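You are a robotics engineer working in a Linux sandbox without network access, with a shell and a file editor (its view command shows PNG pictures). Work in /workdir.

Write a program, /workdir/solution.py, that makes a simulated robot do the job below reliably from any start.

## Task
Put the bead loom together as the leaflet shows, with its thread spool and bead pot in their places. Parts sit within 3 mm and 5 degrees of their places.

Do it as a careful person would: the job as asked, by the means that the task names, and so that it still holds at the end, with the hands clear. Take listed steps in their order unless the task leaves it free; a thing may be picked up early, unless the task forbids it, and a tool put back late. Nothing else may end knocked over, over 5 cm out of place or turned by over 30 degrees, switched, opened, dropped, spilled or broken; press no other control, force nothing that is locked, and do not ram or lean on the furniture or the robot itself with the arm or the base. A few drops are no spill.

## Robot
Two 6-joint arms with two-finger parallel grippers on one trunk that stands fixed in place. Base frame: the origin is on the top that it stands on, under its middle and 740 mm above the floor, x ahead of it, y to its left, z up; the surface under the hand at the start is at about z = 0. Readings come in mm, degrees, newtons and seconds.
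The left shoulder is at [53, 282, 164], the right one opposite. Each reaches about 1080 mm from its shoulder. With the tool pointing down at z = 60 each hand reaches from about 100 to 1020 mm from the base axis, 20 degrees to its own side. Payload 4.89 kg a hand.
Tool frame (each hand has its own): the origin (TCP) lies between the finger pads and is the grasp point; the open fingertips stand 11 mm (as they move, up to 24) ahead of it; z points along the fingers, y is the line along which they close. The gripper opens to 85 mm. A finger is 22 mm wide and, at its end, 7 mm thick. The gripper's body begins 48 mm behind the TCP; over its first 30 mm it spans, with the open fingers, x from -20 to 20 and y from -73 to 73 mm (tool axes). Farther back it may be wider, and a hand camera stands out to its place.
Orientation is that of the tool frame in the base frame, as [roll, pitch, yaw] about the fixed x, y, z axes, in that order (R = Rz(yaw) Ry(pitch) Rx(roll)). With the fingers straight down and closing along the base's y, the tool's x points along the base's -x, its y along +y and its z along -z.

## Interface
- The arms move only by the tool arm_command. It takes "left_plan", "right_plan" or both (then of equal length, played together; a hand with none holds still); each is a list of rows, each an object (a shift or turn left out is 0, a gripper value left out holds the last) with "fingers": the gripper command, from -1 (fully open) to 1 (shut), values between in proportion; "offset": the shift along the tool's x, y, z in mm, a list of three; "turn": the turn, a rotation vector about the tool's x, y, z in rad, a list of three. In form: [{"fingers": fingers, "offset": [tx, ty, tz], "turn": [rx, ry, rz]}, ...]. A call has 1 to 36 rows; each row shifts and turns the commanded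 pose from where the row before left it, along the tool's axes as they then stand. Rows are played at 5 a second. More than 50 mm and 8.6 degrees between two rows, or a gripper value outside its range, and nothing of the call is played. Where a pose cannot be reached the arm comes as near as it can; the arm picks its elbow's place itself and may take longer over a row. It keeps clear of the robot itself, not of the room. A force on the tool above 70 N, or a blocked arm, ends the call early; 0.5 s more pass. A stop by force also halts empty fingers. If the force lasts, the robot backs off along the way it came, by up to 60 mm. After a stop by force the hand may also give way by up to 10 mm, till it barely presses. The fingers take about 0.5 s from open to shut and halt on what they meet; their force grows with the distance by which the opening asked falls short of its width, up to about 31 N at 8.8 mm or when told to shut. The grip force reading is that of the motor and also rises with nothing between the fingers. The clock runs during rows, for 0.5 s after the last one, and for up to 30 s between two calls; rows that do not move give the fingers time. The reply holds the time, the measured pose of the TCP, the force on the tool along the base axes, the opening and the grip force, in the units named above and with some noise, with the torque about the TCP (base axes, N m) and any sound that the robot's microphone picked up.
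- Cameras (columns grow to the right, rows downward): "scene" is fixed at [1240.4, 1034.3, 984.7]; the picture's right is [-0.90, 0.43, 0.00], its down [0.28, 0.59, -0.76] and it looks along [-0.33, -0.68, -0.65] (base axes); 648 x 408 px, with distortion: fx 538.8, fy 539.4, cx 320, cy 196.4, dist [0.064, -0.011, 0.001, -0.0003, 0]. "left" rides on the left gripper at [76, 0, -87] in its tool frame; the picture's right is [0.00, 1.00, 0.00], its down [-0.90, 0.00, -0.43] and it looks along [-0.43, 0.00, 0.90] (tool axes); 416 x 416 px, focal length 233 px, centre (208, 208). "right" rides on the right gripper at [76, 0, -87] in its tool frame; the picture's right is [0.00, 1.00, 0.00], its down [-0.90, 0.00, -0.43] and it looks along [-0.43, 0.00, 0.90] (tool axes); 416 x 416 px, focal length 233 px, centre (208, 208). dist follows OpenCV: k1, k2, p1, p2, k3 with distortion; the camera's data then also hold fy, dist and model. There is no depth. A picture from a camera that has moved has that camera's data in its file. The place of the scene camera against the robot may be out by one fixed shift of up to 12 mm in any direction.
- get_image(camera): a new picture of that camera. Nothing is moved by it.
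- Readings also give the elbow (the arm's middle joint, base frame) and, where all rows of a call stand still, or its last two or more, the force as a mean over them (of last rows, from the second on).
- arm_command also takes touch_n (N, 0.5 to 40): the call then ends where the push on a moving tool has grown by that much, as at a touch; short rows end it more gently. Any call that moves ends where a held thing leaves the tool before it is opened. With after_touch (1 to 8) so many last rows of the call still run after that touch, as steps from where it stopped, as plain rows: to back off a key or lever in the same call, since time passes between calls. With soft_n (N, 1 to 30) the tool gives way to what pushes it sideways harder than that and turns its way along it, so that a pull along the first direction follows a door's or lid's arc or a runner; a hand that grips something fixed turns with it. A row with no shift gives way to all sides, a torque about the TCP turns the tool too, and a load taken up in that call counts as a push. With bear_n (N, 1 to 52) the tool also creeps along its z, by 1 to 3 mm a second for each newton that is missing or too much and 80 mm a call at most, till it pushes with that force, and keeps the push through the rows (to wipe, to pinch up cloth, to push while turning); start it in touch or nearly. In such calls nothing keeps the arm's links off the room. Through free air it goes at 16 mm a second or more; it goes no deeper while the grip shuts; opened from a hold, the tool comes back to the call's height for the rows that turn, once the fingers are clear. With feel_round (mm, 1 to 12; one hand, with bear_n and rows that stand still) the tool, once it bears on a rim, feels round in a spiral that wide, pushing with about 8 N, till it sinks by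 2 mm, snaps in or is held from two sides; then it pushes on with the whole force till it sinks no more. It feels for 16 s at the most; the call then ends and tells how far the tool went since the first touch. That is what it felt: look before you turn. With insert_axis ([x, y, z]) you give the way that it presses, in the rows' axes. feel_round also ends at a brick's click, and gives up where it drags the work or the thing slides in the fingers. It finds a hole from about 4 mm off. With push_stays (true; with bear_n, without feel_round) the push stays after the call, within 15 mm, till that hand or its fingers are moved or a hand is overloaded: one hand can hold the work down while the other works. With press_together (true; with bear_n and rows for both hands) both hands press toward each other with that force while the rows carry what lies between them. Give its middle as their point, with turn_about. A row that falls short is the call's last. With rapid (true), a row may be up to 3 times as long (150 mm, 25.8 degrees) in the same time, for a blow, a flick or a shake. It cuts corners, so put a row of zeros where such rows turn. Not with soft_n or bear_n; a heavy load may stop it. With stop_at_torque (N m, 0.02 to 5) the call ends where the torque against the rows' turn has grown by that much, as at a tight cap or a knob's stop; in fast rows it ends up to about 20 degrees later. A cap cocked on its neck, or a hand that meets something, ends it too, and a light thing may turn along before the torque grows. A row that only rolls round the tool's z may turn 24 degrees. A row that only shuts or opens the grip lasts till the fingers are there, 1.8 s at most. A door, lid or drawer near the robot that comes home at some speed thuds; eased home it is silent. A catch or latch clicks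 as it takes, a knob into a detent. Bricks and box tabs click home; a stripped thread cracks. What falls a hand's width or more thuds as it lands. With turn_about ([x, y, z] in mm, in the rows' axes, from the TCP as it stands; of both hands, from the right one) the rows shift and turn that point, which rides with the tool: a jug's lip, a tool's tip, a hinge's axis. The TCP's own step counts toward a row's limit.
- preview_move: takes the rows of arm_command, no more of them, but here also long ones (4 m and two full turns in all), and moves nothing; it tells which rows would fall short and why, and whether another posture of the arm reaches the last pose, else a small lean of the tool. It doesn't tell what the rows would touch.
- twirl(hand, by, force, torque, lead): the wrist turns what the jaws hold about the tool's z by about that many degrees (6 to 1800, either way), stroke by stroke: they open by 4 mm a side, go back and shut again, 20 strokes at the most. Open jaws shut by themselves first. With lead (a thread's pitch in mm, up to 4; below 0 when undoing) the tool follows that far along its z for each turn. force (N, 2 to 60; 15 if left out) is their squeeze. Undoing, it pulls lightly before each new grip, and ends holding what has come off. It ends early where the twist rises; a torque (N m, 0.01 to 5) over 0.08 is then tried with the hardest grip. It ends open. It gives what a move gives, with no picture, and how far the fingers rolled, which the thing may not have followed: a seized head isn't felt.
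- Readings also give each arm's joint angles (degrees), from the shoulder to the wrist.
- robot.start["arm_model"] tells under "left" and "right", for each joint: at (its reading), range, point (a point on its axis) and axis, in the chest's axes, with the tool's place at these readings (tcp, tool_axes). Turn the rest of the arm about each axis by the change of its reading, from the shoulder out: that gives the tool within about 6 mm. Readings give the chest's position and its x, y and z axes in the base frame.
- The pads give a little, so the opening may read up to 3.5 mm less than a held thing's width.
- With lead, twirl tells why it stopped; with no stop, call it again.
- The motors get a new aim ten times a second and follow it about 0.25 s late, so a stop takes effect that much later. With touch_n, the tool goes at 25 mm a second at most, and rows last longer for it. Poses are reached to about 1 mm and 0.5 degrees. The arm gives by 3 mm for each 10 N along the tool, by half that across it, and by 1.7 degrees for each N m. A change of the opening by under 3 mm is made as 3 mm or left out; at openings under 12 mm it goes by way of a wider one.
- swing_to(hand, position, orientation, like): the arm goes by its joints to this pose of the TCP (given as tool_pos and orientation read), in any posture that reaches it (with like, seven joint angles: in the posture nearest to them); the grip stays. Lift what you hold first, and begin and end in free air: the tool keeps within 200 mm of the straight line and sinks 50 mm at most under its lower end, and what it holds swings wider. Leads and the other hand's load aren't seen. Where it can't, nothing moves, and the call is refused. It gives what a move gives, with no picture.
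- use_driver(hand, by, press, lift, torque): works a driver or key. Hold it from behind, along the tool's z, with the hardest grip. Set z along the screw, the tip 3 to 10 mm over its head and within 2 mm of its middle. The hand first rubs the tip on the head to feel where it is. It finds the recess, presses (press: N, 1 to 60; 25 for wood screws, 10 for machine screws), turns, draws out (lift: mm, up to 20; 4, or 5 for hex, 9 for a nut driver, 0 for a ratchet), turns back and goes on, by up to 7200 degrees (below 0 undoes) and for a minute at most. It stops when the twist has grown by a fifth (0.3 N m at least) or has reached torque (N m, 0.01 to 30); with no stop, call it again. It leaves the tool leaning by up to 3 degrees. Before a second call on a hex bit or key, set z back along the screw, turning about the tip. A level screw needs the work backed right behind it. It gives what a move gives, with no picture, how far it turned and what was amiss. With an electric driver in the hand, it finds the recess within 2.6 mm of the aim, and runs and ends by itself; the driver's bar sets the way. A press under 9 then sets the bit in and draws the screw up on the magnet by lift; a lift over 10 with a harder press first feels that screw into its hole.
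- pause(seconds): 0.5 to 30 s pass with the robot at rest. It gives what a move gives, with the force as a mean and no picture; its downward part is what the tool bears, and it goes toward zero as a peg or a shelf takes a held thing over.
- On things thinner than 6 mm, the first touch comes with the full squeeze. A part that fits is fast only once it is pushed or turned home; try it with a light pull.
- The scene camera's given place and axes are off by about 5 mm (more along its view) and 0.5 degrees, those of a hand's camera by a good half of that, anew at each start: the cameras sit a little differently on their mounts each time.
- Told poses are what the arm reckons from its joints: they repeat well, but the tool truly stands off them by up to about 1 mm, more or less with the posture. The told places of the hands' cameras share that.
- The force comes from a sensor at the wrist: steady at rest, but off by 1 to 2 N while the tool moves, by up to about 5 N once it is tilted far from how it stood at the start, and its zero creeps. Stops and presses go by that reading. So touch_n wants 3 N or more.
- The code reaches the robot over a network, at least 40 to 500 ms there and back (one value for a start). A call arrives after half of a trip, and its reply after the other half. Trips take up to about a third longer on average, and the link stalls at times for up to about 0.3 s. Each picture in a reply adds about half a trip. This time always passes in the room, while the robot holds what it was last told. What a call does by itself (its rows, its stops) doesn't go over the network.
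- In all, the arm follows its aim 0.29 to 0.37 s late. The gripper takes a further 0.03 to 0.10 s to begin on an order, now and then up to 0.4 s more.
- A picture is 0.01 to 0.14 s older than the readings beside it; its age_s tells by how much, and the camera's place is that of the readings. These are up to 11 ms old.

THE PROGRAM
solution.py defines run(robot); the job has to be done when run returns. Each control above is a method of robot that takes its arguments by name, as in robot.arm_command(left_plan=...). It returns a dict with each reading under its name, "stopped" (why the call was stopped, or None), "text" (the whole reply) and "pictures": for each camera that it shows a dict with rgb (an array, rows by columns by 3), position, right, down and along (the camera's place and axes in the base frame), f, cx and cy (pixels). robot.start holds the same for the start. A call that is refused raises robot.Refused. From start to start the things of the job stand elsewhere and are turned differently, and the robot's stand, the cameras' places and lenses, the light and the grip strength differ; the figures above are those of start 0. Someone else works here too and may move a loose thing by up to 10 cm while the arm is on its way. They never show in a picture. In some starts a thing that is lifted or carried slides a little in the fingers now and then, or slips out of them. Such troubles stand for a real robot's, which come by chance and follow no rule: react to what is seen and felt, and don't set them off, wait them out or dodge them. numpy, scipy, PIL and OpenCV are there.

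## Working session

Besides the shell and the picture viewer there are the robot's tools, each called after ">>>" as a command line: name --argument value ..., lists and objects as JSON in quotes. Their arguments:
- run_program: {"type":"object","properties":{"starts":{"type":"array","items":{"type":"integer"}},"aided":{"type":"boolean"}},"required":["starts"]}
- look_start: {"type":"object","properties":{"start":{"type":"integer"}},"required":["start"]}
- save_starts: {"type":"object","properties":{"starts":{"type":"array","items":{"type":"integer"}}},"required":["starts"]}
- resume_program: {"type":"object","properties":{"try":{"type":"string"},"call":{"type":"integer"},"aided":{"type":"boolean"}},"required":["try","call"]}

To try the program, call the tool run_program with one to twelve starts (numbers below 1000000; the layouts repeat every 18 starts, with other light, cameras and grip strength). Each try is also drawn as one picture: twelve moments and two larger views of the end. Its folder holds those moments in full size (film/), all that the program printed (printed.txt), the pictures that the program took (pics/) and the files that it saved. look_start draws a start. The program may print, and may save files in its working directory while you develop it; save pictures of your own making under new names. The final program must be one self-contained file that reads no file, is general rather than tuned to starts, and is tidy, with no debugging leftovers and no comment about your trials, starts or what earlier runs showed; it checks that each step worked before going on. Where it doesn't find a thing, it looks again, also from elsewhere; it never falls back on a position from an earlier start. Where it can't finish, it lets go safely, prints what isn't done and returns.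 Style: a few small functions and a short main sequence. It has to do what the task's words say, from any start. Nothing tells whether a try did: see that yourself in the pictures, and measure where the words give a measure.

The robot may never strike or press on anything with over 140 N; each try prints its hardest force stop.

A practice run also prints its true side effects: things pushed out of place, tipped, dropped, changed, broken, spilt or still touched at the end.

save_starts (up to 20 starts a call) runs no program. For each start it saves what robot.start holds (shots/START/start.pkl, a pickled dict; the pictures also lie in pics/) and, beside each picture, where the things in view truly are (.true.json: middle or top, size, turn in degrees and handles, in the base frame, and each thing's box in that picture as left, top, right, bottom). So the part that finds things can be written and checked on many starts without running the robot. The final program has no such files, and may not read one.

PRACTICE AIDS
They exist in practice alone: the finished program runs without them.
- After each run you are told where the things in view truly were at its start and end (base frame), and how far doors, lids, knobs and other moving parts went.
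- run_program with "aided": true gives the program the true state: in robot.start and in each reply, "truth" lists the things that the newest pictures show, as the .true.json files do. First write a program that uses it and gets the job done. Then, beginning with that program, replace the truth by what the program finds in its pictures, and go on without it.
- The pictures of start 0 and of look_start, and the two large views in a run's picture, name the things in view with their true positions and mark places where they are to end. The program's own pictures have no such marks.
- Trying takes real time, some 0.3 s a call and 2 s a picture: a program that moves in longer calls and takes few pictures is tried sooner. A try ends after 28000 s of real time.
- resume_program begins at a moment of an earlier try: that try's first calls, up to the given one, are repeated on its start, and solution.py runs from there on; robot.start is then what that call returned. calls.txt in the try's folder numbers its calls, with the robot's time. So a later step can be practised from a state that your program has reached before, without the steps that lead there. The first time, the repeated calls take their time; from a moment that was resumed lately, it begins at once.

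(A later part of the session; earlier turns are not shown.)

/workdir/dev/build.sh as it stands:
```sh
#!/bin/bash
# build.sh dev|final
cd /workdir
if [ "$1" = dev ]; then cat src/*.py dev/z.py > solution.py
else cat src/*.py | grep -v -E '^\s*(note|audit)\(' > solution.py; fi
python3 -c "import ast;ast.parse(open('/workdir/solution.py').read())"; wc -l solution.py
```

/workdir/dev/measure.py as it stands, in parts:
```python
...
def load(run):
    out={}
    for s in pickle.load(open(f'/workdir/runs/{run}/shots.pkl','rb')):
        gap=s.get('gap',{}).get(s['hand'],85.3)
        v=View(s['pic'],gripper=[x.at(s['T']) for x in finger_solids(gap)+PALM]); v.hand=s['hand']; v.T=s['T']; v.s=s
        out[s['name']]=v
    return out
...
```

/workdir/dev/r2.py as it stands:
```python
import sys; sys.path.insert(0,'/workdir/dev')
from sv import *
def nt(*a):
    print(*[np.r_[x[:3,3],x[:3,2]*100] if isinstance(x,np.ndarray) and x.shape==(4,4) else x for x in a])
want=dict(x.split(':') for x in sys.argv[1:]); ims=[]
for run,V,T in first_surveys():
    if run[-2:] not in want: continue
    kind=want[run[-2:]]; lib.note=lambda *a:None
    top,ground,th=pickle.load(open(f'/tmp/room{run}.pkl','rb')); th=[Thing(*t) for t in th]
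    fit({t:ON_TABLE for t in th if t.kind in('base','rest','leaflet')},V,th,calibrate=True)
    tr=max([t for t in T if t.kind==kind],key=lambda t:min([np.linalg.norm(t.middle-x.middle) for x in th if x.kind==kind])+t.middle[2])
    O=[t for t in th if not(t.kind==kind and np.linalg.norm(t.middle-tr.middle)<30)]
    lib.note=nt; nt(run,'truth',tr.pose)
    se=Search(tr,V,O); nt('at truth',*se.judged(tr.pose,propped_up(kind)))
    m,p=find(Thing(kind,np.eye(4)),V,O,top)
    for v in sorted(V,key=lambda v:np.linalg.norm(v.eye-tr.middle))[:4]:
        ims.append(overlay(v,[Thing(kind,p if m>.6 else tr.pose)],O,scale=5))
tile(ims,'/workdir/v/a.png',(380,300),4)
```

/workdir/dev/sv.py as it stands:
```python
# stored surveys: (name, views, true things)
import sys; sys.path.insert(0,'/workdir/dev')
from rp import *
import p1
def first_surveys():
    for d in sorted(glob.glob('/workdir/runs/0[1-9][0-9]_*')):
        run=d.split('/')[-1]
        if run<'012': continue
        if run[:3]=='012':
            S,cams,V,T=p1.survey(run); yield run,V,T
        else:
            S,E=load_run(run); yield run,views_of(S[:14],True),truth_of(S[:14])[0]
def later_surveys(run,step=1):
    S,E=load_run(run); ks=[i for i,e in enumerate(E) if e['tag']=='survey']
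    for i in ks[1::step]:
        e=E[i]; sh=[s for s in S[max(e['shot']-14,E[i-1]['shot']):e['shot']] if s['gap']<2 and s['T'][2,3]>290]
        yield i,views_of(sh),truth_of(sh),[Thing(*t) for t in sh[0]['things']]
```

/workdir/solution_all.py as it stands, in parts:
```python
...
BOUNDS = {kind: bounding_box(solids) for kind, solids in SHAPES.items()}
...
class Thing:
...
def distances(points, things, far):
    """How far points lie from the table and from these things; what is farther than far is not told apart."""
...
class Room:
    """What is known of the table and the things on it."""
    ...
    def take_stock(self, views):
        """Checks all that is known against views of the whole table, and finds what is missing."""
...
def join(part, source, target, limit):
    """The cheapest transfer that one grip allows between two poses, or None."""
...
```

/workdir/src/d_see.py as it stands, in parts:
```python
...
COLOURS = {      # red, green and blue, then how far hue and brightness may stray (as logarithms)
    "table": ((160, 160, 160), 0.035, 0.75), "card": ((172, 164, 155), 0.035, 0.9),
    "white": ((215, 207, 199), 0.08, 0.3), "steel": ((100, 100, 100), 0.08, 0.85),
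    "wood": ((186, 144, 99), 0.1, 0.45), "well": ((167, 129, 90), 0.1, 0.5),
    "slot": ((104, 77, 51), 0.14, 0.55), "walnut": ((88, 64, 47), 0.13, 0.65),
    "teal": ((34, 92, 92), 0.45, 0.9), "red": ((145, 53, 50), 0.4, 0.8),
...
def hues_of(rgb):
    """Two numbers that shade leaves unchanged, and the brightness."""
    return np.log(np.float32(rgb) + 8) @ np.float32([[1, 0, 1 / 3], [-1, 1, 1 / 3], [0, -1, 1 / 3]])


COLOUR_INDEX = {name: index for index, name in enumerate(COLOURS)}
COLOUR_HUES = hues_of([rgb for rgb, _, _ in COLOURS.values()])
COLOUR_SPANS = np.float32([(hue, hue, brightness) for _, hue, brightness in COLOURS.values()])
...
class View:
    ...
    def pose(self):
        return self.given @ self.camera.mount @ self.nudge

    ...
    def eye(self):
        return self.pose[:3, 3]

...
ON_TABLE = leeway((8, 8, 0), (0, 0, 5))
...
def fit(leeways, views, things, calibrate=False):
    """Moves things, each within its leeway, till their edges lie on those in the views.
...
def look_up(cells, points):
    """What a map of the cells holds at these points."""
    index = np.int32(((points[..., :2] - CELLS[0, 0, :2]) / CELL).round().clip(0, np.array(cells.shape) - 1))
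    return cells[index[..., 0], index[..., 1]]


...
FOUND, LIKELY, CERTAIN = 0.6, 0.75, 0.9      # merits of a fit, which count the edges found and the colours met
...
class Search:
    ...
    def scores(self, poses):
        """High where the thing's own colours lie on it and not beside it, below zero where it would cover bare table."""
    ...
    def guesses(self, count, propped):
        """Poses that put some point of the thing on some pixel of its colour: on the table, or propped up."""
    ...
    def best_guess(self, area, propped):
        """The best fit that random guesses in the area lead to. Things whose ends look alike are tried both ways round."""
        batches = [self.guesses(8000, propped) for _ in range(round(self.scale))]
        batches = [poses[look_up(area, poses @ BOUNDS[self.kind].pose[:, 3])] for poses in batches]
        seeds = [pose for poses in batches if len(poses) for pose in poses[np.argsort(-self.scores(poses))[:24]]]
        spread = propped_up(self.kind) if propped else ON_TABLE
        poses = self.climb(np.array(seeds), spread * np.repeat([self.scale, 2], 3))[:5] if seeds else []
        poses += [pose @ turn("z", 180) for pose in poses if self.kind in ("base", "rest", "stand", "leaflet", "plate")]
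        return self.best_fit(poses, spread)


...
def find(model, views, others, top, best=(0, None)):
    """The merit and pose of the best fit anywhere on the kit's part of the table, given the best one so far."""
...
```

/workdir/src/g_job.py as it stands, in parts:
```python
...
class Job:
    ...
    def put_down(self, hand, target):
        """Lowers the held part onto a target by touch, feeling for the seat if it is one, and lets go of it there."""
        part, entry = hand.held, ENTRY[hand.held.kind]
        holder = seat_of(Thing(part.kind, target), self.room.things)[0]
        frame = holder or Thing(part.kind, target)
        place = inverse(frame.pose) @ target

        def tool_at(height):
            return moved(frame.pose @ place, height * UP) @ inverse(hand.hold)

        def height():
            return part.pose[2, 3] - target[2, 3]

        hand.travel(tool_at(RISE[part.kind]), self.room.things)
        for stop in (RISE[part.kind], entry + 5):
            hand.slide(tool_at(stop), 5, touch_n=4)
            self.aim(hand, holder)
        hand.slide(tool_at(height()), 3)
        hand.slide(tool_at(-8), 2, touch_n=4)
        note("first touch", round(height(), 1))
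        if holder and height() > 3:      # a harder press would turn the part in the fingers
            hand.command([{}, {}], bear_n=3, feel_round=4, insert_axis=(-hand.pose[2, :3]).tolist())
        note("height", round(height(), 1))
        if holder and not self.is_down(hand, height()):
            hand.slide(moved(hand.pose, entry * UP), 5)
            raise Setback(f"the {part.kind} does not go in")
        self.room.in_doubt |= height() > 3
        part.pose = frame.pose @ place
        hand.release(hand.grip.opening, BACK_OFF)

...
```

```bash
cd /workdir; cat /tmp/o1 /tmp/o2; dev/lg.py '021*'
```

```text
41 |bas 107:0/0 |lea 95:1/0 82:0/0 |res 111:2/0 |sta 110:0/0 |pla 120:0/0s 121:0/0s 118:1/0s 118:0/0s |spo 104:0/0 |pot 104:2/0 |rol 102:1/0 96:3/0 |bar 88:3/0 ['bar'] 55s
58 |bas 106:1/0 |lea 91:1/0 87:2/0 |res 109:2/0 |sta 107:1/0 |pla 120:1/0s 119:1/0s 122:1/0s 122:1/0s |spo 111:2/0 |pot 93:2/0 |rol 97:1/0 96:1/0 |bar 95:2/1 75:2/0  47s
62 |bas 108:2/0 |lea 100:2/0 86:0/0 |res 114:1/0 |sta 110:1/0 |pla 126:1/0s 120:1/0s 121:1/0s 121:1/0s |spo 115:2/0 |pot 108:1/0 |rol 95:3/0 94:1/0 |bar 87:1/1 75:1/1  59s
64 |bas 101:0/0 |lea 97:0/0 99:2/0 |res 99:0/0 |sta 111:1/0 |pla 110:1/0s 119:1/0s 114:1/0s 130:1/0s |spo 112:1/0 |pot 92:1/0 |rol 98:1/0 92:1/0 |bar 96:1/1 81:1/6  55s
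66 |bas 106:1/0 |lea 99:2/0 93:0/0 |res 109:0/0 |sta 111:1/0 |pla 115:1/0s 114:1/0s 121:0/0s 119:1/0s |spo 118:1/0 |pot 87:1/0 |rol 95:1/0 90:1/1 |bar 89:1/0 86:0/1  73s
66 |bas 106:1/0 |lea 99:2/0 95:0/0 |res 109:0/0 |sta 111:1/0 |pla 115:1/0s 117:1/0s 122:0/0s 117:1/0s |spo 119:1/0 |pot 88:1/0 |rol 96:2/0 87:1/1 |bar 86:1/1 81:1/0  72s
73 |bas 97:1/0 |lea 85:1/0 87:2/0 |res 100:1/0 |sta 110:2/0 |pla 117:2/0s 116:1/0s 117:1/0s 122:2/0s |spo 112:2/0 |pot 96:1/0 |rol 95:5/1 88:1/0 |bar 96:0/0 92:1/3  68s
75 |bas 105:1/0 |lea 89:3/0 82:1/0 |res 112:2/0 |sta 106:1/0 |pla 117:1/0s 117:1/0s 110:1/0s 114:1/0s |spo 112:1/0 |pot 91:1/0 |rol 90:2/0 84:1/0 |bar 88:3/0 83:2/1  75s
77 |bas 103:1/0 |lea 93:1/0 77:0/0 |res 109:1/0 |sta 104:1/0 |pla 114:1/0s 108:1/0s 116:1/0s 111:1/0s |spo 109:1/0 |pot 91:1/0 |rol 96:3/0 94:1/0 |bar 92:2/1 90:2/0  65s
79 |bas 106:0/0 |lea 87:1/0 92:2/1 |res 102:0/0 |sta 111:1/0 |pla 123:0/0s 122:1/0s 115:0/0s 115:1/0s |spo 117:1/0 |pot 94:1/0 |rol 97:1/0 97:1/0 |bar 99:1/1 ['bar'] 60s
93 |bas 107:1/0 |lea 92:0/0 103:1/0 |res 112:2/0 |sta 109:1/0 |pla 118:1/0s 117:0/0s 111:1/0s 116:1/0s |spo 116:1/0 |pot 94:1/0 |rol 89:2/0 87:1/0 |bar 94:1/0 80:1/2  166s
42 |bas 106:1/1 |lea 94:1/0 99:3/1 |res 110:0/0 |sta 107:2/1 |pla 119:2/1s 120:2/1s 113:2/1s 116:2/1s |spo 111:2/0 |pot 103:0/0 |rol 92:2/0 92:1/0 |bar 88:0/0 84:1/0  54s
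61 |bas 100:1/0 |lea 93:0/0 88:3/1 |res 101:1/0 |sta 108:2/0 |pla 107:2/0s 110:2/0s 109:2/0s 124:2/0s |spo 113:2/0 |pot 94:2/0 |rol 104:1/0 102:1/0 |bar 98:1/1 93:2/0  49s
63 |bas 107:1/0 |lea 98:1/0 91:1/0 |res 110:1/0 |sta 110:1/0 |pla 114:0/0s 121:0/0s 121:0/0s 115:1/0s |spo 115:1/0 |pot 87:1/0 |rol 92:1/0 95:2/3 |bar 93:0/1 91:0/1  50s
65 |bas 99:1/0 |lea 77:1/0 79:2/0 |res 109:1/0 |sta 113:2/0 |pla 89:2/0s 91:2/0s 116:2/0s 127:2/0s |spo 117:2/0 |pot 102:0/0 |rol 99:1/0 97:2/0 |bar 107:1/0 93:1/0  56s
67 |bas 108:2/0 |lea 93:3/0 84:1/0 |res 109:1/0 |sta 107:1/0 |pla 113:2/0s 107:2/0s 111:2/0s 115:1/0s |spo 115:3/0 |pot 97:2/0 |rol 98:1/1 80:3/2 |bar 96:1/0 91:2/0  64s
72 |bas 95:1/1 |lea 83:2/0 86:1/0 |res 108:2/0 |sta 108:1/0 |pla 118:1/0s 109:1/0s 116:1/0s 119:1/0s |spo 116:1/0 |pot 103:1/0 |rol 92:1/0 91:1/1 |bar 101:1/0 90:2/0  63s
74 |bas 107:0/0 |lea 96:2/1 95:1/0 |res 110:1/0 |sta 107:1/0 |pla 120:1/0s 114:1/0s 110:1/0s 124:0/0s |spo 112:1/0 |pot 103:1/0 |rol 98:1/1 91:2/1 |bar 86:1/1 77:1/1  71s
76 |bas 112:1/0 |lea 103:1/0 100:1/0 |res 113:2/1 |sta 110:1/0 |pla 124:1/0s 120:1/0s 118:1/0s 117:1/0s |spo 111:2/0 |pot 101:1/0 |rol 106:2/0 99:2/0 |bar 101:1/0 92:3/0  60s
78 |bas 107:1/0 |lea 93:1/1 97:0/0 |res 112:1/0 |sta 105:1/1 |pla 120:1/1s 110:1/1s 108:1/1s 112:1/1s |spo 117:2/0 |pot 98:1/0 |rol 93:1/0 91:1/0 |bar 94:1/0 84:1/1  63s
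91 |bas 97:0/0 |lea 99:2/0 99:1/0 |res 100:2/1 |sta 110:1/0 |pla 117:0/0s 120:0/0s 120:0/0s 122:1/0s |spo 116:1/0 |pot 102:1/0 |rol 93:5/1 84:2/0 |bar 90:2/0 90:2/3  66s
===== 021_start80 
211 [survey ] | 213 plate r 0.3 <234 SETBACK the plate slipped out of the fingers> | 328 [survey ] | 330 plate r 0.0 f12.1 h0.6 | 374 plate r 0.3 h-0.3 | 407 plate l 5.3 +shove1 | 429 plate l 5.3 f11.3 h0.3 h0.9 <470 SETBACK the plate does not go in> | 539 [survey ] | 545 plate r 2.3 +shove1 | 572 plate r 2.3 h-0.5 | 593 plate l 5.6 +shove1 | 613 plate l 5.6 h3.0 | 640 spool r 1.0 +shove1 | 663 spool r 1.0 <673 SETBACK the spool slipped out of the fingers> | 742 [survey ] | 745 spool r 1.0 f30.7 h0.5 h16.1 <792 SETBACK the spool does not go in> | 878 [survey ] | 882 spool r 1.0 f29.2 h-0.2 | 932 pot l 1.4 <943 SETBACK the pot slipped out of the fingers> | 1005 [survey ] | 1008 pot l 1.4 f7.0 h-0.3 h-0.1 <1055 SETBACK the pot does not go in> | 1131 [survey ] | 1134 pot r 0.8 f6.1 h-0.1 | 1170 roller l 1.3 h0.3 h0.2 <1210 SETBACK the roller does not go in> | 1267 [survey ] | 1271 roller l 1.3 <1288 SETBACK the roller slipped out of the fingers> | 1357 [survey ] | 1361 roller l 1.3 h1.0 | 1401 roller l 5.4 +shove1 | 1426 roller l 5.4 f7.7 h0.9 | 1474 bar l 3.7 h0.6 | 1504 bar l 5.8 h0.7 | 1610 [survey ] <1618 END>
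===== 021_start81 
201 [survey ] | 206 plate r 0.3 <229 SETBACK the plate slipped out of the fingers> | 288 [survey plate:0.6,-0.4,-5.0/1.6t11!!] | 293 plate r 0.3 [grip plate:1.4,-0.2,-5.0/1.7t11!!] [aiming plate:0.2,-1.2,-5.1/0.2t11!!] [aiming plate:0.5,-1.2,-4.6/-0.4t11] h2.4 [released plate:0.2,-7.6,-0.6/-0.5t14!!] | 338 plate r 0.0 [grip plate:0.2,-5.7,-0.5/-0.7t14!!] [aiming plate:-0.2,-5.6,0.0/0.4t10!!] [aiming plate:0.6,-5.3,0.6/0.5t10!!] f9.1 h8.8 <372 is_down 0.69 [(0.), (0.)]> [aiming plate:0.6,-5.8,0.8/0.2t10!!] [aiming plate:0.1,-6.3,0.9/0.2t10!!] h5.0 <392 SETBACK the plate does not go in> | 438 [survey ] | 440 plate r 0.0 f10.1 h-0.1 h-0.0 <491 SETBACK the plate does not go in> | 550 [survey ] | 553 plate r 0.4 f11.1 h0.1 | 590 plate r 1.7 f10.6 h0.4 | 621 plate r 1.8 f10.8 h0.8 | 656 plate r 6.3 +shove1 | 675 plate r 6.3 f11.3 h0.8 | 705 spool r 0.3 <717 SETBACK the spool slipped out of the fingers> | 758 [survey ] | 760 spool r 0.3 f31.6 h0.5 h0.9 <811 SETBACK the spool does not go in> | 868 [survey ] | 871 spool r 0.0 h0.5 | 906 pot r 2.3 <919 SETBACK the pot slipped out of the fingers> | 968 [survey ] | 970 pot r 2.4 h0.5 h0.5 <1008 SETBACK the pot does not go in> | 1047 [survey ] | 1051 pot r 1.0 f7.5 h0.3 | 1086 roller l 1.5 h0.8 h1.4 <1120 SETBACK the roller does not go in> | 1154 [survey ] | 1158 roller l 1.3 h0.1 | 1191 roller l 5.6 +shove1 | 1213 roller l 5.6 h-0.3 | 1248 bar l 3.7 h0.7 | 1284 bar l 4.4 h0.7 | 1385 [survey ] <1390 END>
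===== 021_start82 
208 [survey ] | 210 plate r 0.3 <229 SETBACK the plate slipped out of the fingers> | 322 [survey plate:-0.1,0.5,-0.8/1.2t12] | 326 plate r 0.1 [grip plate:-1.8,1.3,0.7/0.5t12] [aiming plate:0.8,4.1,3.9/-0.3!!] [aiming plate:1.2,3.3,3.9/0.1!!] f14.7 h3.8 | 423 [survey ] | 425 plate r 0.3 h0.1 | 460 plate r 7.9 h0.1 [aiming plate:-0.5,-0.5,5.3/0.3t3!!] [aiming plate:-0.4,-0.2,5.4/0.3t3!!] h6.1 <493 SETBACK the plate does not go in> | 549 [survey ] | 552 plate l 2.3 +shove1 | 575 plate l 2.3 f11.6 h0.3 | 602 plate r 3.2 +shove1 | 620 plate r 3.2 f11.5 h0.8 | 645 spool r 0.9 <657 SETBACK the spool slipped out of the fingers> | 695 [survey ] | 698 spool r 1.0 h-0.2 h-0.1 <739 SETBACK the spool does not go in> | 774 [survey ] | 777 spool r 1.0 h-0.4 | 805 pot r 0.0 <814 SETBACK the pot slipped out of the fingers> | 860 [survey ] | 866 pot r 0.0 f6.3 h1.1 h1.1 <905 SETBACK the pot does not go in> | 960 [survey ] | 963 pot r 0.0 f3.1 h3.5 | 1045 [survey ] | 1052 roller l 3.5 h-0.1 h0.0 <1090 SETBACK the roller does not go in> | 1135 [survey ] | 1140 roller r 1.3 h-0.7 | 1170 roller l 2.7 +shove1 | 1193 roller l 2.7 h-1.3 | 1217 bar l 3.2 h-1.0 | 1246 bar l 7.9 +shove1 | 1263 bar l 7.9 h0.2 | 1319 [survey ] <1322 END>
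===== 021_start83 
200 [survey ] | 204 plate r 0.3 [aiming plate:-92.2,-52.1,30.8/-4.9!!] [aiming plate:-92.2,-52.1,12.3/-5.4!!] h-7.0 <234 SETBACK the right arm stopped in row 5 (right hand): the arm was blocked (upper arm on something outside); the commanded pose is now the measured one> | 325 [survey plate:4.4,-12.6,3.7/-28.3t45!! MISSING ['plate']] | 416 [survey plate:-23.1,-4.4,-0.8/-148.8t45!! plate:-1.9,8.1,-0.0/-0.4t15!!] | 419 plate r 0.3 h-0.9 | 454 plate r 0.0 h0.1 | 478 plate r 1.7 +shove1 | 496 plate r 1.7 <502 SETBACK the stand is not where it should be> | 575 [survey plate:-2.5,7.8,-0.0/-0.2t14!! MISSING ['plate']] | 651 [survey plate:5.8,-5.5,-7.7/-178.6t46!! plate:1.8,-0.6,0.5/-0.3t14] | 654 plate r 2.5 [grip plate:0.8,-1.0,0.4/-0.2t14] <667 SETBACK the fingers met something on their way to the plate> | 729 [survey plate:4.1,-0.4,-1.3/5.9t47 plate:1.5,-0.7,-0.2/-0.4t16] | 732 plate r 3.5 +shove1 | 758 plate r 3.5 [grip plate:2.1,0.0,-0.4/0.1t16] h1.0 h1.0 <792 SETBACK the plate does not go in> | 838 [survey plate:9.2,-5.4,-1.0/0.3t15!!] | 844 plate l 0.0 f11.6 h-0.2 | 884 plate r 0.4 <890 SETBACK the plate is not where it should be> | 941 [survey plate:1.6,1.0,0.3/0.2t15] | 945 plate r 0.7 [grip plate:0.7,0.2,0.1/-0.6t15] f11.3 h3.5 [released plate:0.5,3.6,-2.0/-0.4t5] | 1032 [survey plate:0.4,2.8,-2.0/-0.1t5] | 1036 spool r 1.0 | 1052 spool r 2.3 <1062 SETBACK the spool slipped out of the fingers> | 1112 [survey plate:0.3,2.5,-2.0/-0.0t5] | 1117 spool r 1.6 h-0.8 h-0.8 <1158 SETBACK the spool does not go in> | 1201 [survey ] | 1204 spool r 0.0 f31.0 h0.4 | 1240 pot l 0.3 <1251 SETBACK the pot slipped out of the fingers> | 1293 [survey ] | 1297 pot l 0.3 h-0.4 h-0.4 <1336 SETBACK the pot does not go in> | 1386 [survey ] | 1389 pot r 0.0 f6.6 h-0.1 | 1425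 roller l 1.3 h-0.3 h-0.3 <1467 SETBACK the roller does not go in> | 1526 [survey ] | 1533 roller r 1.3 h0.0 | 1569 roller l 5.5 h-0.1 | 1604 bar l 3.7 +shove1 | 1629 bar l 3.7 h1.3 | 1665 bar r 18.3 +shove1 | 1691 bar r 18.3 f6.4 h-0.4 | 1786 [survey ] <1790 END>
```

```bash
cd /workdir && sed -n '/PLAN plate/,/SETBACK/p' runs/021_start83/log.txt | grep -v "    fit base" | sed -n 1,44p | cut -c1-190 | sed 's/stopped in row/STOP/'
```

```text
 204 ==== PLAN plate ('right', np.float64(0.3), array([ 943.5, -435.1,    5. ]), array([ 878.1, -195.1,    8. ]), array([-0., -0., -1.]), array([-0.,  0., -1.])) []
 213 right 91.4 2 {} [ 820.2 -299.6  310.3] 25.9 [0.4, -0.2, 0.6] 
 215 right 94.4 11 {} [ 929.4 -441.8  128.6] 25.9 [0.1, 0.0, 0.2] 
 215 shot 14
 215     fit stand [ 934.  -413.7    7.5] 0.85 [0.2]
 215   locate stand 0.95 [ 934.  -413.7    0.     0.     0.   115.6]
 215     fit plate [ 944.3 -434.4   46. ] 0.93 [0.3]
 215   locate plate 1.16 [ 944.3 -434.4    5.     0.     0.  -154.6]
 215 AUDIT before grip plate:1.9,1.5,-0.0/-0.4
 216 right 96.3 2 {} [ 930.5 -441.1  118. ] 25.9 [-0.1, 0.1, 0.2] 
 217 right 99.5 12 {'touch_n': 4} [ 930.5 -441.    74.4] 25.9 [-0.1, -0.1, 0.0] 
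 218 right 101.0 2 {} [ 930.4 -441.    74.4] 12.0 [0.1, 0.1, 0.2] 
 220 right 103.9 10 {} [ 930.4 -440.9  109.9] 12.0 [0.0, 0.0, -0.7] 
 222 right 105.8 5 {} [ 918.  -438.8  155.4] 12.0 [0.3, 0.1, -0.8] 
 222 FORCED DROP plate [ 931.6 -432.3   86.9    0.     0.1 -154.5]
 223 right 108.2 5 {} [ 941.5 -447.5  178.4] 68.4 [0.1, -0.1, -0.5] STOP 5 (right hand): the arm was blocked (upper arm on something outside); the commanded pose is now
 224 right 110.9 9 {} [ 940.6 -446.7  209.5] 68.4 [0.0, -0.2, 0.0] 
 224 ==== ASIDE [ 810.  -405.     0.     0.     0.  -159.1]
 225 right 113.8 9 {} [ 853.2 -336.3  326.8] 68.4 [-0.1, 0.2, -0.5] 
 227 right 116.5 9 {} [ 782.6 -407.1  213. ] 68.4 [-0.3, 0.3, 0.1] 
 228 right 118.8 7 {} [ 796.  -410.6   99.5] 68.4 [0.2, 0.2, -0.1] 
 228 right 120.7 5 {'touch_n': 4} [ 795.8 -410.4  104.3] 68.4 [0.0, 0.2, -0.4] 
 229 shot 15
 229     fit plate [ 809.9 -405.3   76.8] 0.03 [-0.5]
 229 AUDIT aiming plate:-92.2,-52.1,30.8/-4.9!!
 230 right 123.4 7 {'touch_n': 4} [ 795.7 -410.5   85.7] 68.4 [-0.3, -0.2, 0.1] 
 230 shot 16
 230     fit plate [ 809.8 -405.1   58.3] 0.0 [-0.6]
 230 AUDIT aiming plate:-92.2,-52.1,12.3/-5.4!!
 231 right 125.1 2 {} [ 796.6 -409.9   85.7] 68.4 [0.0, -0.2, -0.3] 
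 232 right 129.2 16 {'touch_n': 4} [ 794.8 -410.5   61.5] 68.4 [0.1, 0.1, 0.0] 
 232 first touch -7.0
 232 height -7.0
 233 right 130.8 2 {} [ 794.8 -410.5   61.4] 25.9 [0.1, 0.3, 0.2] 
 234 right 133.5 9 {} [ 795.3 -410.7  116.8] 26.4 [0.0, 0.0, -0.4] 
 234 SETBACK the right arm STOP 5 (right hand): the arm was blocked (upper arm on something outside); the commanded pose is now the measured one
 419 ==== PLAN plate ('right', np.float64(0.3), array([ 923.4, -394. ,    5. ]), array([ 877.6, -195. ,    8. ]), array([ 0.,  0., -1.]), array([ 0., -0., -1.])) []
 427 right 306.7 2 {} [ 797.4 -299.5  310.5] 25.9 [0.9, -0.2, 0.5] 
 429 right 311.6 20 {} [ 909.5 -401.   128.7] 25.9 [0.2, 0.5, 0.3] 
 429 shot 43
 429     fit stand [ 932.7 -415.7    7.5] 0.74 [0.2]
 429     fit stand [ 932.7 -415.7    7.5] 0.74 [0.2]
 429     fit stand [ 932.9 -415.6    7.5] 0.74 [0.2]
 430     fit stand [ 938.2 -427.4    7.5] 0.26 [0.]
```

```bash
cd /workdir && export OMP_NUM_THREADS=1; sed -i 's/^if sys.argv\[1\]==.first.:/def setc(name,rgb,h,b):\n    COLOURS[name]=(rgb,h,b); i=COLOUR_INDEX[name]; lib.COLOUR_HUES[i]=hues_of(rgb); lib.COLOUR_SPANS[i]=(h,h,b)\nexec(os.environ.get("PRE","pass"))\n&/' dev/t1.py; (PRE="setc('steel',(110,110,110),0.06,0.9);setc('brass',(150,124,68),0.27,0.9)" python3 dev/t1.py first "run in('012_start41','020_start79')" > /tmp/o1 & python3 dev/r2.py 79:bar > /tmp/o2; wait); cat /tmp/o1; cut -c1-100 /tmp/o2 | head -60
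```

```text
41 |bas 107:0/0 |lea 95:1/0 82:0/0 |res 111:2/0 |sta 110:0/0 |pla 120:0/0s 121:0/0s 118:1/0s 118:0/0s |spo 104:0/0 |pot 104:2/0 |rol 100:1/0 93:3/0 |bar 83:2/0 79:2/1  64s
79 |bas 106:0/0 |lea 87:1/0 92:2/1 |res 102:0/0 |sta 111:1/0 |pla 123:0/0s 122:1/0s 115:0/0s 116:1/0s |spo 117:1/0 |pot 95:1/0 |rol 97:1/0 95:1/0 |bar 96:0/1 90:0/0  67s
020_start79 truth [819.  321.    6.   40.7 -91.4   0. ]
    fit bar [819.6 320.9   5.8] 0.74 [0.4]
at truth 0.9467284160173096 [819.6 320.9   5.8  40.3 -91.5  -0.2]
    fit bar [819.6 321.    6. ] 0.73 [0.4]
    fit bar [ 813.4 -201.1    6. ] 0.0 [0.3]
    fit bar [ 812.1 -195.3   12. ] 0.48 [0.2]
    fit bar [788.8   4.4   6. ] 0.0 [0.3]
    fit bar [792.    6.8  12. ] 0.37 [0.2]
    fit bar [ 794.  -135.8    6. ] 0.0 [0.3]
    fit bar [ 795.3 -142.1   12. ] 0.37 [0.2]
    fit bar [783.5   7.9   6. ] 0.0 [0.3]
    fit bar [781.4   6.2  12. ] 0.5 [0.2]
  find bar 0.94 [819.6 321.    6.  -40.1  91.6   0. ]
```

```bash
cd /workdir && export OMP_NUM_THREADS=1; python3 - <<'E'
def sub(f,a,b):
    s=open(f).read(); assert s.count(a)==1,(f,a,s.count(a)); open(f,'w').write(s.replace(a,b))
sub('src/d_see.py','''        batches = [self.guesses(8000, propped) for _ in range(round(self.scale))]
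        batches = [poses[look_up(area, poses @ BOUNDS[self.kind].pose[:, 3])] for poses in batches]
        seeds = [pose for poses in batches if len(poses) for pose in poses[np.argsort(-self.scores(poses))[:24]]]
''','''        seeds = []
        for _ in range(round(self.scale)):
            poses = self.guesses(8000, propped)
            middles = (poses @ BOUNDS[self.kind].pose[:, 3])[:, :3]
            poses = poses[look_up(area, middles) & (distances(middles, self.others, 1) > 0)]
            seeds += list(poses[np.argsort(-self.scores(poses))[:24]]) if len(poses) else []
''')
sub('src/g_job.py','''        if holder and height() > 3:      # a harder press would turn the part in the fingers
''','''        askew = part.kind == "plate" and height() > entry + 2.5      # it has slid in the fingers, and could wedge
        if holder and height() > 3 and not askew:      # a harder press would turn the part in the fingers
''')
E
cat > dev/t2.py <<'E'
# rod finding alone, for colour variants
import sys; sys.path.insert(0,'/workdir/dev')
from sv import *
lib.note=lambda *a:None
def setc(name,rgb,h,b):
    COLOURS[name]=(rgb,h,b); i=COLOUR_INDEX[name]; lib.COLOUR_HUES[i]=hues_of(rgb); lib.COLOUR_SPANS[i]=(h,h,b)
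exec(sys.argv[1]); out=[]; t0=time.time()
for run,V,T in first_surveys():
    if not os.path.exists(f'/tmp/room{run}.pkl'):
        room=Room(); room.take_stock(V); pickle.dump((room.top,room.ground,[(t.kind,t.pose) for t in room.things]),open(f'/tmp/room{run}.pkl','wb'))
    room=Room(); room.top,room.ground,th=pickle.load(open(f'/tmp/room{run}.pkl','rb')); room.things=[Thing(*t) for t in th if t[0]!='bar']
    fit({t:ON_TABLE for t in room.things if t.kind in('base','rest','leaflet')},V,room.things,calibrate=True)
    o=run[-2:]
    for _ in range(2):
        m,p=find(Thing('bar',np.eye(4)),V,room.things,room.top); d=min(np.linalg.norm(t.middle-p[:3,3]) for t in T if t.kind=='bar')
        o+=':%.0f'%(100*m)+'!!'*int(d>6)
        if m>FOUND: room.things.append(Thing('bar',p))
    m,p=find(Thing('bar',np.eye(4)),V,room.things,room.top); o+='(%.0f)'%(100*m)
    out.append(o)
print(sys.argv[1],' '.join(out),'%.0fs'%(time.time()-t0))
E
(timeout 3000 python3 dev/t2.py "setc('steel',(110,110,110),0.06,0.9);setc('brass',(150,124,68),0.27,0.9)" > /tmp/o1 & timeout 3000 python3 dev/t2.py "setc('steel',(100,100,100),0.06,0.85);setc('brass',(150,124,72),0.31,0.9)" > /tmp/o2; wait); cat /tmp/o1 /tmp/o2
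```

```text
Still running in the background as job /tmp/bash_jobs.1000/0da3534f7b05 (pid 7072).
```

```bash
cat /tmp/o1 /tmp/o2
```

```text
setc('steel',(110,110,110),0.06,0.9);setc('brass',(150,124,68),0.27,0.9) 41:85:76(24) 42:86:78(25) 58:91:75(36) 61:96:88(35) 62:86:26!!(12) 63:92:87(30) 64:90:80(32) 65:105:91(31) 66:86:83(35) 67:89:88(32) 66:85:78(44) 72:99:87(43) 73:90:87(33) 74:81:75(40) 75:89:80(18) 76:98:91(28) 77:86:83(23) 78:89:83(28) 79:95:90(69) 91:91:89(36) 93:90:79(38) 80:81:75(16) 81:96:92(25) 82:85:80(34) 83:94:87(57) 745s
setc('steel',(100,100,100),0.06,0.85);setc('brass',(150,124,72),0.31,0.9) 41:87:83(37) 42:88:80(23) 58:93:78(39) 61:97:92(33) 62:92:22!!(77) 63:94:89(29) 64:93:80(30) 65:107:92(33) 66:88:84(35) 67:95:91(36) 66:86:81(33) 72:101:89(28) 73:94:91(37) 74:84:78(35) 75:91:82(31) 76:100:94(35) 77:90:87(27) 78:93:85(35) 79:99:94(36) 91:94:90(34) 93:94:79(34) 80:84:78(25) 81:99:95(49) 82:89:83(34) 83:96:85(36) 730s
```

```bash
cd /workdir && sed -i 's/"steel": ((100, 100, 100), 0.08, 0.85)/"steel": ((100, 100, 100), 0.06, 0.85)/' src/d_see.py && dev/build.sh dev
```

```text
1778 solution.py
```

>>> run_program --starts '[84,85,86,87,88,89,95,96]' --aided true

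```text
start 84: the program ran to its end; ended at 1002 s after 387 calls; force stops 0; side effects: none; picture: runs/022_start84/film.png
truly, at the start (base frame, mm): loom base middle [806.0, 70.0, 26.0], turned 86.0 degrees; notched side plate middle [889.0, -319.0, 46.0], turned -25.0 degrees; notched side plate middle [908.0, -277.0, 46.0], turned -25.0 degrees; notched side plate middle [928.0, -236.0, 46.0], turned -25.0 degrees; notched side plate middle [947.0, -194.0, 46.0], turned -25.0 degrees; wooden roller middle [895.0, 500.0, 11.0], turned -166.0 degrees; steel warp bar middle [742.0, 262.0, 6.0], turned 98.0 degrees; wooden roller middle [996.0, 139.0, 11.0], turned 61.0 degrees; steel warp bar middle [802.0, 427.0, 6.0], turned -172.0 degrees; purple thread spool middle [750.0, -195.0, 19.0], turned -45.0 degrees; orange bead pot middle [743.0, 322.0, 18.0], turned -6.0 degrees; leaflet middle [554.0, 285.0, 133.0], turned -90.0 degrees; jump ring wire spool middle [400.0, -670.0, 75.0], turned 180.0 degrees; red sorting dish middle [270.0, -810.0, 76.0], turned 180.0 degrees; jar lid middle [500.0, -890.0, 128.0], turned 180.0 degrees; green gemstone middle [308.0, 374.0, 12.0], turned -90.0 degrees
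truly, at the end (base frame, mm): loom base middle [800.0, 72.0, 26.0], turned 88.0 degrees; notched side plate middle [753.0, -38.0, 49.0], turned -92.0 degrees; notched side plate middle [837.0, -42.0, 49.0], turned -92.0 degrees; notched side plate middle [763.0, 186.0, 49.0], turned 88.0 degrees; notched side plate middle [847.0, 182.0, 49.0], turned 88.0 degrees; wooden roller middle [805.0, 198.0, 56.0], turned -92.0 degrees; steel warp bar middle [804.0, 167.0, 83.0], turned 88.0 degrees; wooden roller middle [795.0, -54.0, 56.0], turned 88.0 degrees; steel warp bar middle [795.0, -23.0, 83.0], turned 87.0 degrees; purple thread spool middle [799.0, 36.0, 39.0], turned 11.0 degrees; orange bead pot middle [802.0, 108.0, 30.0], turned 25.0 degrees; jump ring wire spool middle [400.0, -670.0, 75.0], turned 180.0 degrees
Setback: the roller does not go in.
The loom is put together.

start 85: the program ran to its end; ended at 787 s after 333 calls; force stops 0; side effects: none; picture: runs/022_start85/film.png
truly, at the start (base frame, mm): loom base middle [857.0, -93.0, 26.0], turned 2.0 degrees; notched side plate middle [817.0, -387.0, 46.0], turned -20.0 degrees; notched side plate middle [833.0, -343.0, 46.0], turned -20.0 degrees; notched side plate middle [849.0, -300.0, 46.0], turned -20.0 degrees; notched side plate middle [865.0, -257.0, 46.0], turned -20.0 degrees; wooden roller middle [950.0, 395.0, 17.0], turned 14.0 degrees; steel warp bar middle [721.0, 334.0, 6.0], turned 139.0 degrees; wooden roller middle [722.0, 176.0, 11.0], turned -10.0 degrees; steel warp bar middle [820.0, 201.0, 6.0], turned 157.0 degrees; purple thread spool middle [982.0, -246.0, 19.0], turned -160.0 degrees; orange bead pot middle [923.0, 51.0, 18.0], turned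 147.0 degrees; leaflet middle [554.0, 235.0, 133.0], turned -90.0 degrees; leaflet middle [520.0, -215.0, 133.0], turned 90.0 degrees; blue gemstone middle [308.0, 217.0, 13.0], turned -90.0 degrees; green gemstone middle [308.0, 324.0, 12.0], turned -90.0 degrees; slotted stand middle [841.0, -322.0, 8.0], turned 70.0 degrees
truly, at the end (base frame, mm): loom base middle [857.0, -93.0, 26.0], turned 2.0 degrees; notched side plate middle [747.0, -138.0, 49.0], turned -178.0 degrees; notched side plate middle [744.0, -54.0, 49.0], turned -178.0 degrees; notched side plate middle [968.0, -48.0, 49.0], turned 2.0 degrees; notched side plate middle [970.0, -132.0, 49.0], turned 2.0 degrees; wooden roller middle [983.0, -90.0, 56.0], turned 2.0 degrees; steel warp bar middle [952.0, -89.0, 83.0], turned 1.0 degrees; wooden roller middle [732.0, -96.0, 56.0], turned -178.0 degrees; steel warp bar middle [762.0, -95.0, 83.0], turned 2.0 degrees; purple thread spool middle [821.0, -93.0, 39.0], turned 117.0 degrees; orange bead pot middle [893.0, -92.0, 30.0], turned 133.0 degrees; jump ring wire spool middle [400.0, -720.0, 75.0], turned 180.0 degrees
The loom is put together.

start 86: the program ran to its end; ended at 736 s after 328 calls; force stops 0; side effects: none; picture: runs/022_start86/film.png
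truly, at the start (base frame, mm): loom base middle [849.0, 88.0, 26.0], turned 161.0 degrees; notched side plate middle [924.0, -224.0, 46.0], turned 9.0 degrees; notched side plate middle [916.0, -178.0, 46.0], turned 9.0 degrees; notched side plate middle [909.0, -133.0, 46.0], turned 9.0 degrees; notched side plate middle [901.0, -87.0, 46.0], turned 9.0 degrees; wooden roller middle [955.0, 265.0, 22.0], turned 88.0 degrees; steel warp bar middle [949.0, 505.0, 6.0], turned -41.0 degrees; wooden roller middle [957.0, 316.0, 22.0], turned 88.0 degrees; steel warp bar middle [765.0, 297.0, 6.0], turned -106.0 degrees; purple thread spool middle [992.0, -375.0, 19.0], turned 113.0 degrees; orange bead pot middle [740.0, 468.0, 18.0], turned 48.0 degrees; leaflet middle [554.0, 285.0, 133.0], turned -90.0 degrees; jump ring wire spool middle [400.0, -670.0, 75.0], turned 180.0 degrees; red sorting dish middle [270.0, -810.0, 76.0], turned 180.0 degrees; red gemstone middle [250.0, 322.0, 14.0], turned -90.0 degrees; jar lid middle [500.0, -890.0, 128.0], turned 180.0 degrees
truly, at the end (base frame, mm): loom base middle [849.0, 88.0, 26.0], turned 161.0 degrees; notched side plate middle [729.0, 86.0, 49.0], turned 161.0 degrees; notched side plate middle [758.0, 165.0, 49.0], turned 161.0 degrees; notched side plate middle [941.0, 11.0, 49.0], turned -19.0 degrees; notched side plate middle [969.0, 90.0, 49.0], turned -19.0 degrees; wooden roller middle [968.0, 46.0, 56.0], turned -19.0 degrees; steel warp bar middle [939.0, 56.0, 83.0], turned -19.0 degrees; wooden roller middle [730.0, 129.0, 56.0], turned 160.0 degrees; steel warp bar middle [760.0, 120.0, 83.0], turned 160.0 degrees; purple thread spool middle [883.0, 76.0, 39.0], turned 118.0 degrees; orange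 bead pot middle [815.0, 100.0, 30.0], turned 96.0 degrees; jump ring wire spool middle [400.0, -670.0, 75.0], turned 180.0 degrees
The loom is put together.

start 87: the program ran to its end; ended at 1073 s after 407 calls; force stops 0; side effects: none; picture: runs/022_start87/film.png
truly, at the start (base frame, mm): loom base middle [841.0, -72.0, 26.0], turned -134.0 degrees; notched side plate middle [935.0, -425.0, 46.0], turned 17.0 degrees; notched side plate middle [921.0, -381.0, 46.0], turned 17.0 degrees; notched side plate middle [908.0, -337.0, 46.0], turned 17.0 degrees; notched side plate middle [894.0, -293.0, 46.0], turned 17.0 degrees; wooden roller middle [926.0, 178.0, 17.0], turned -84.0 degrees; steel warp bar middle [889.0, 376.0, 6.0], turned -150.0 degrees; wooden roller middle [953.0, 360.0, 15.0], turned 179.0 degrees; steel warp bar middle [772.0, 256.0, 6.0], turned 99.0 degrees; purple thread spool middle [788.0, -327.0, 19.0], turned 26.0 degrees; orange bead pot middle [766.0, 198.0, 18.0], turned -87.0 degrees; leaflet middle [554.0, 135.0, 133.0], turned -90.0 degrees; jump ring wire spool middle [400.0, -820.0, 75.0], turned 180.0 degrees; roller rest middle [963.0, 234.0, 12.0], turned 102.0 degrees
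truly, at the end (base frame, mm): loom base middle [840.0, -71.0, 26.0], turned -134.0 degrees; notched side plate middle [731.0, -123.0, 49.0], turned -134.0 degrees; notched side plate middle [792.0, -181.0, 49.0], turned -134.0 degrees; notched side plate middle [948.0, -20.0, 49.0], turned 46.0 degrees; notched side plate middle [887.0, 39.0, 49.0], turned 46.0 degrees; wooden roller middle [751.0, -162.0, 56.0], turned -134.0 degrees; steel warp bar middle [906.0, -3.0, 83.0], turned 46.0 degrees; wooden roller middle [928.0, 19.0, 56.0], turned 46.0 degrees; steel warp bar middle [773.0, -140.0, 83.0], turned -134.0 degrees; purple thread spool middle [865.0, -45.0, 39.0], turned -22.0 degrees; orange bead pot middle [815.0, -98.0, 30.0], turned 81.0 degrees
Setback: the plate does not go in.
The loom is put together.

start 88: the program ran to its end; ended at 845 s after 367 calls; force stops 0; side effects: none; picture: runs/022_start88/film.png
truly, at the start (base frame, mm): loom base middle [793.0, 12.0, 26.0], turned -69.0 degrees; notched side plate middle [784.0, -340.0, 46.0], turned 1.0 degrees; notched side plate middle [783.0, -294.0, 46.0], turned 1.0 degrees; notched side plate middle [782.0, -248.0, 46.0], turned 1.0 degrees; notched side plate middle [781.0, -203.0, 46.0], turned 1.0 degrees; wooden roller middle [930.0, 236.0, 22.0], turned 90.0 degrees; steel warp bar middle [823.0, 398.0, 6.0], turned -154.0 degrees; wooden roller middle [934.0, 443.0, 11.0], turned 106.0 degrees; steel warp bar middle [689.0, 266.0, 6.0], turned -15.0 degrees; purple thread spool middle [961.0, -52.0, 19.0], turned 123.0 degrees; orange bead pot middle [995.0, 122.0, 18.0], turned 155.0 degrees; leaflet middle [523.0, -236.0, 133.0], turned 92.0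 degrees; leaflet middle [554.0, 235.0, 133.0], turned -90.0 degrees; slotted stand middle [783.0, -271.0, 8.0], turned 91.0 degrees; small stone tray middle [250.0, -252.0, 6.0], turned -90.0 degrees; brass collar middle [263.0, 10.0, 24.0], turned -90.0 degrees
truly, at the end (base frame, mm): loom base middle [790.0, 13.0, 26.0], turned -69.0 degrees; notched side plate middle [790.0, -107.0, 49.0], turned -69.0 degrees; notched side plate middle [870.0, -77.0, 49.0], turned -69.0 degrees; notched side plate middle [790.0, 132.0, 49.0], turned 111.0 degrees; notched side plate middle [712.0, 102.0, 49.0], turned 111.0 degrees; wooden roller middle [835.0, -106.0, 56.0], turned 111.0 degrees; steel warp bar middle [822.0, -77.0, 87.0], turned 111.0 degrees; wooden roller middle [747.0, 130.0, 56.0], turned -69.0 degrees; steel warp bar middle [756.0, 101.0, 83.0], turned 111.0 degrees; purple thread spool middle [778.0, 46.0, 39.0], turned 67.0 degrees; orange bead pot middle [804.0, -21.0, 30.0], turned 99.0 degrees; jump ring wire spool middle [400.0, -720.0, 75.0], turned 180.0 degrees
The loom is put together.

start 89: the program ran to its end; ended at 1248 s after 522 calls; force stops 0; side effects: none; picture: runs/022_start89/film.png
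truly, at the start (base frame, mm): loom base middle [924.0, 4.0, 26.0], turned -90.0 degrees; notched side plate middle [831.0, -344.0, 46.0], turned 14.0 degrees; notched side plate middle [820.0, -299.0, 46.0], turned 14.0 degrees; notched side plate middle [809.0, -254.0, 46.0], turned 14.0 degrees; notched side plate middle [797.0, -210.0, 46.0], turned 14.0 degrees; wooden roller middle [790.0, 83.0, 11.0], turned 161.0 degrees; steel warp bar middle [967.0, 457.0, 6.0], turned 92.0 degrees; wooden roller middle [777.0, 254.0, 11.0], turned -90.0 degrees; steel warp bar middle [948.0, 344.0, 12.0], turned 116.0 degrees; purple thread spool middle [833.0, -430.0, 19.0], turned 125.0 degrees; orange bead pot middle [733.0, -19.0, 18.0], turned 2.0 degrees; leaflet middle [554.0, 235.0, 133.0], turned -90.0 degrees; leaflet middle [586.0, -233.0, 133.0], turned 93.0 degrees; slotted stand middle [814.0, -277.0, 8.0], turned 104.0 degrees; green gemstone middle [308.0, 324.0, 12.0], turned -90.0 degrees
truly, at the end (base frame, mm): loom base middle [923.0, 4.0, 26.0], turned -90.0 degrees; notched side plate middle [881.0, -108.0, 49.0], turned -90.0 degrees; notched side plate middle [965.0, -108.0, 49.0], turned -90.0 degrees; notched side plate middle [965.0, 115.0, 49.0], turned 90.0 degrees; notched side plate middle [881.0, 116.0, 49.0], turned 90.0 degrees; wooden roller middle [922.0, -122.0, 56.0], turned 90.0 degrees; steel warp bar middle [924.0, 98.0, 83.0], turned 90.0 degrees; wooden roller middle [923.0, 129.0, 56.0], turned -90.0 degrees; steel warp bar middle [923.0, -91.0, 83.0], turned 90.0 degrees; purple thread spool middle [923.0, 39.0, 39.0], turned -6.0 degrees; orange bead pot middle [922.0, -32.0, 30.0], turned 116.0 degrees; jump ring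 wire spool middle [400.0, -720.0, 75.0], turned 180.0 degrees
Setback: the plate does not go in.
Setback: the plate does not go in.
Setback: the spool slipped out of the fingers.
The loom is put together.

start 95: the program ran to its end; ended at 777 s after 354 calls; force stops 0; side effects: none; picture: runs/022_start95/film.png
truly, at the start (base frame, mm): loom base middle [825.0, 49.0, 26.0], turned 100.0 degrees; notched side plate middle [857.0, -327.0, 46.0], turned 9.0 degrees; notched side plate middle [850.0, -281.0, 46.0], turned 9.0 degrees; notched side plate middle [843.0, -236.0, 46.0], turned 9.0 degrees; notched side plate middle [835.0, -191.0, 46.0], turned 9.0 degrees; wooden roller middle [984.0, 34.0, 11.0], turned 45.0 degrees; steel warp bar middle [991.0, 286.0, 6.0], turned -38.0 degrees; wooden roller middle [930.0, 552.0, 12.0], turned 104.0 degrees; steel warp bar middle [824.0, 463.0, 6.0], turned -24.0 degrees; purple thread spool middle [699.0, 36.0, 19.0], turned 160.0 degrees; orange bead pot middle [833.0, 328.0, 18.0], turned -25.0 degrees; leaflet middle [554.0, 285.0, 133.0], turned -90.0 degrees; leaflet middle [527.0, -200.0, 133.0], turned 87.0 degrees; blue gemstone middle [308.0, 267.0, 13.0], turned -90.0 degrees; green gemstone middle [308.0, 374.0, 12.0], turned -90.0 degrees; green gemstone middle [250.0, 266.0, 12.0], turned -90.0 degrees
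truly, at the end (base frame, mm): loom base middle [826.0, 49.0, 26.0], turned 100.0 degrees; notched side plate middle [803.0, -68.0, 49.0], turned -80.0 degrees; notched side plate middle [765.0, 152.0, 49.0], turned 100.0 degrees; notched side plate middle [886.0, -54.0, 49.0], turned -80.0 degrees; notched side plate middle [848.0, 166.0, 49.0], turned 100.0 degrees; wooden roller middle [846.0, -75.0, 56.0], turned 99.0 degrees; steel warp bar middle [842.0, -44.0, 83.0], turned -80.0 degrees; wooden roller middle [803.0, 172.0, 56.0], turned 100.0 degrees; steel warp bar middle [810.0, 143.0, 83.0], turned -80.0 degrees; purple thread spool middle [831.0, 14.0, 39.0], turned -119.0 degrees; orange bead pot middle [820.0, 85.0, 30.0], turned -103.0 degrees; jump ring wire spool middle [400.0, -670.0, 75.0], turned -180.0 degrees
Setback: the right arm has no free way.
The loom is put together.

start 96: the program ran to its end; ended at 991 s after 399 calls; force stops 0; side effects: jc leaflet was pushed out of place; picture: runs/022_start96/film.png
truly, at the start (base frame, mm): loom base middle [834.0, -77.0, 26.0], turned 79.0 degrees; notched side plate middle [811.0, -447.0, 46.0], turned 4.0 degrees; notched side plate middle [807.0, -401.0, 46.0], turned 4.0 degrees; notched side plate middle [803.0, -355.0, 46.0], turned 4.0 degrees; notched side plate middle [800.0, -309.0, 46.0], turned 4.0 degrees; wooden roller middle [979.0, -69.0, 11.0], turned -156.0 degrees; steel warp bar middle [752.0, 262.0, 6.0], turned -159.0 degrees; wooden roller middle [1001.0, 51.0, 11.0], turned -64.0 degrees; steel warp bar middle [887.0, 334.0, 6.0], turned -98.0 degrees; purple thread spool middle [841.0, -562.0, 19.0], turned 11.0 degrees; orange bead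 pot middle [824.0, 201.0, 18.0], turned -111.0 degrees; leaflet middle [540.0, -339.0, 133.0], turned 86.0 degrees; leaflet middle [554.0, 135.0, 133.0], turned -90.0 degrees; green gemstone middle [308.0, 224.0, 12.0], turned -90.0 degrees; white gemstone middle [250.0, -307.0, 12.0], turned -90.0 degrees; brass collar middle [263.0, -90.0, 24.0], turned -90.0 degrees
truly, at the end (base frame, mm): loom base middle [834.0, -76.0, 26.0], turned 79.0 degrees; notched side plate middle [854.0, -194.0, 49.0], turned -101.0 degrees; notched side plate middle [771.0, -177.0, 49.0], turned -101.0 degrees; notched side plate middle [815.0, 43.0, 49.0], turned 79.0 degrees; notched side plate middle [897.0, 26.0, 49.0], turned 79.0 degrees; wooden roller middle [810.0, -199.0, 56.0], turned 79.0 degrees; steel warp bar middle [854.0, 17.0, 83.0], turned -101.0 degrees; wooden roller middle [859.0, 48.0, 56.0], turned -101.0 degrees; steel warp bar middle [816.0, -169.0, 83.0], turned -101.0 degrees; purple thread spool middle [827.0, -111.0, 39.0], turned -104.0 degrees; orange bead pot middle [841.0, -41.0, 30.0], turned -82.0 degrees; leaflet middle [434.0, 478.0, 133.0], turned 18.0 degrees
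Setback: the leaflet did not get to its place.
Not done: a leaflet is not back in its place
```

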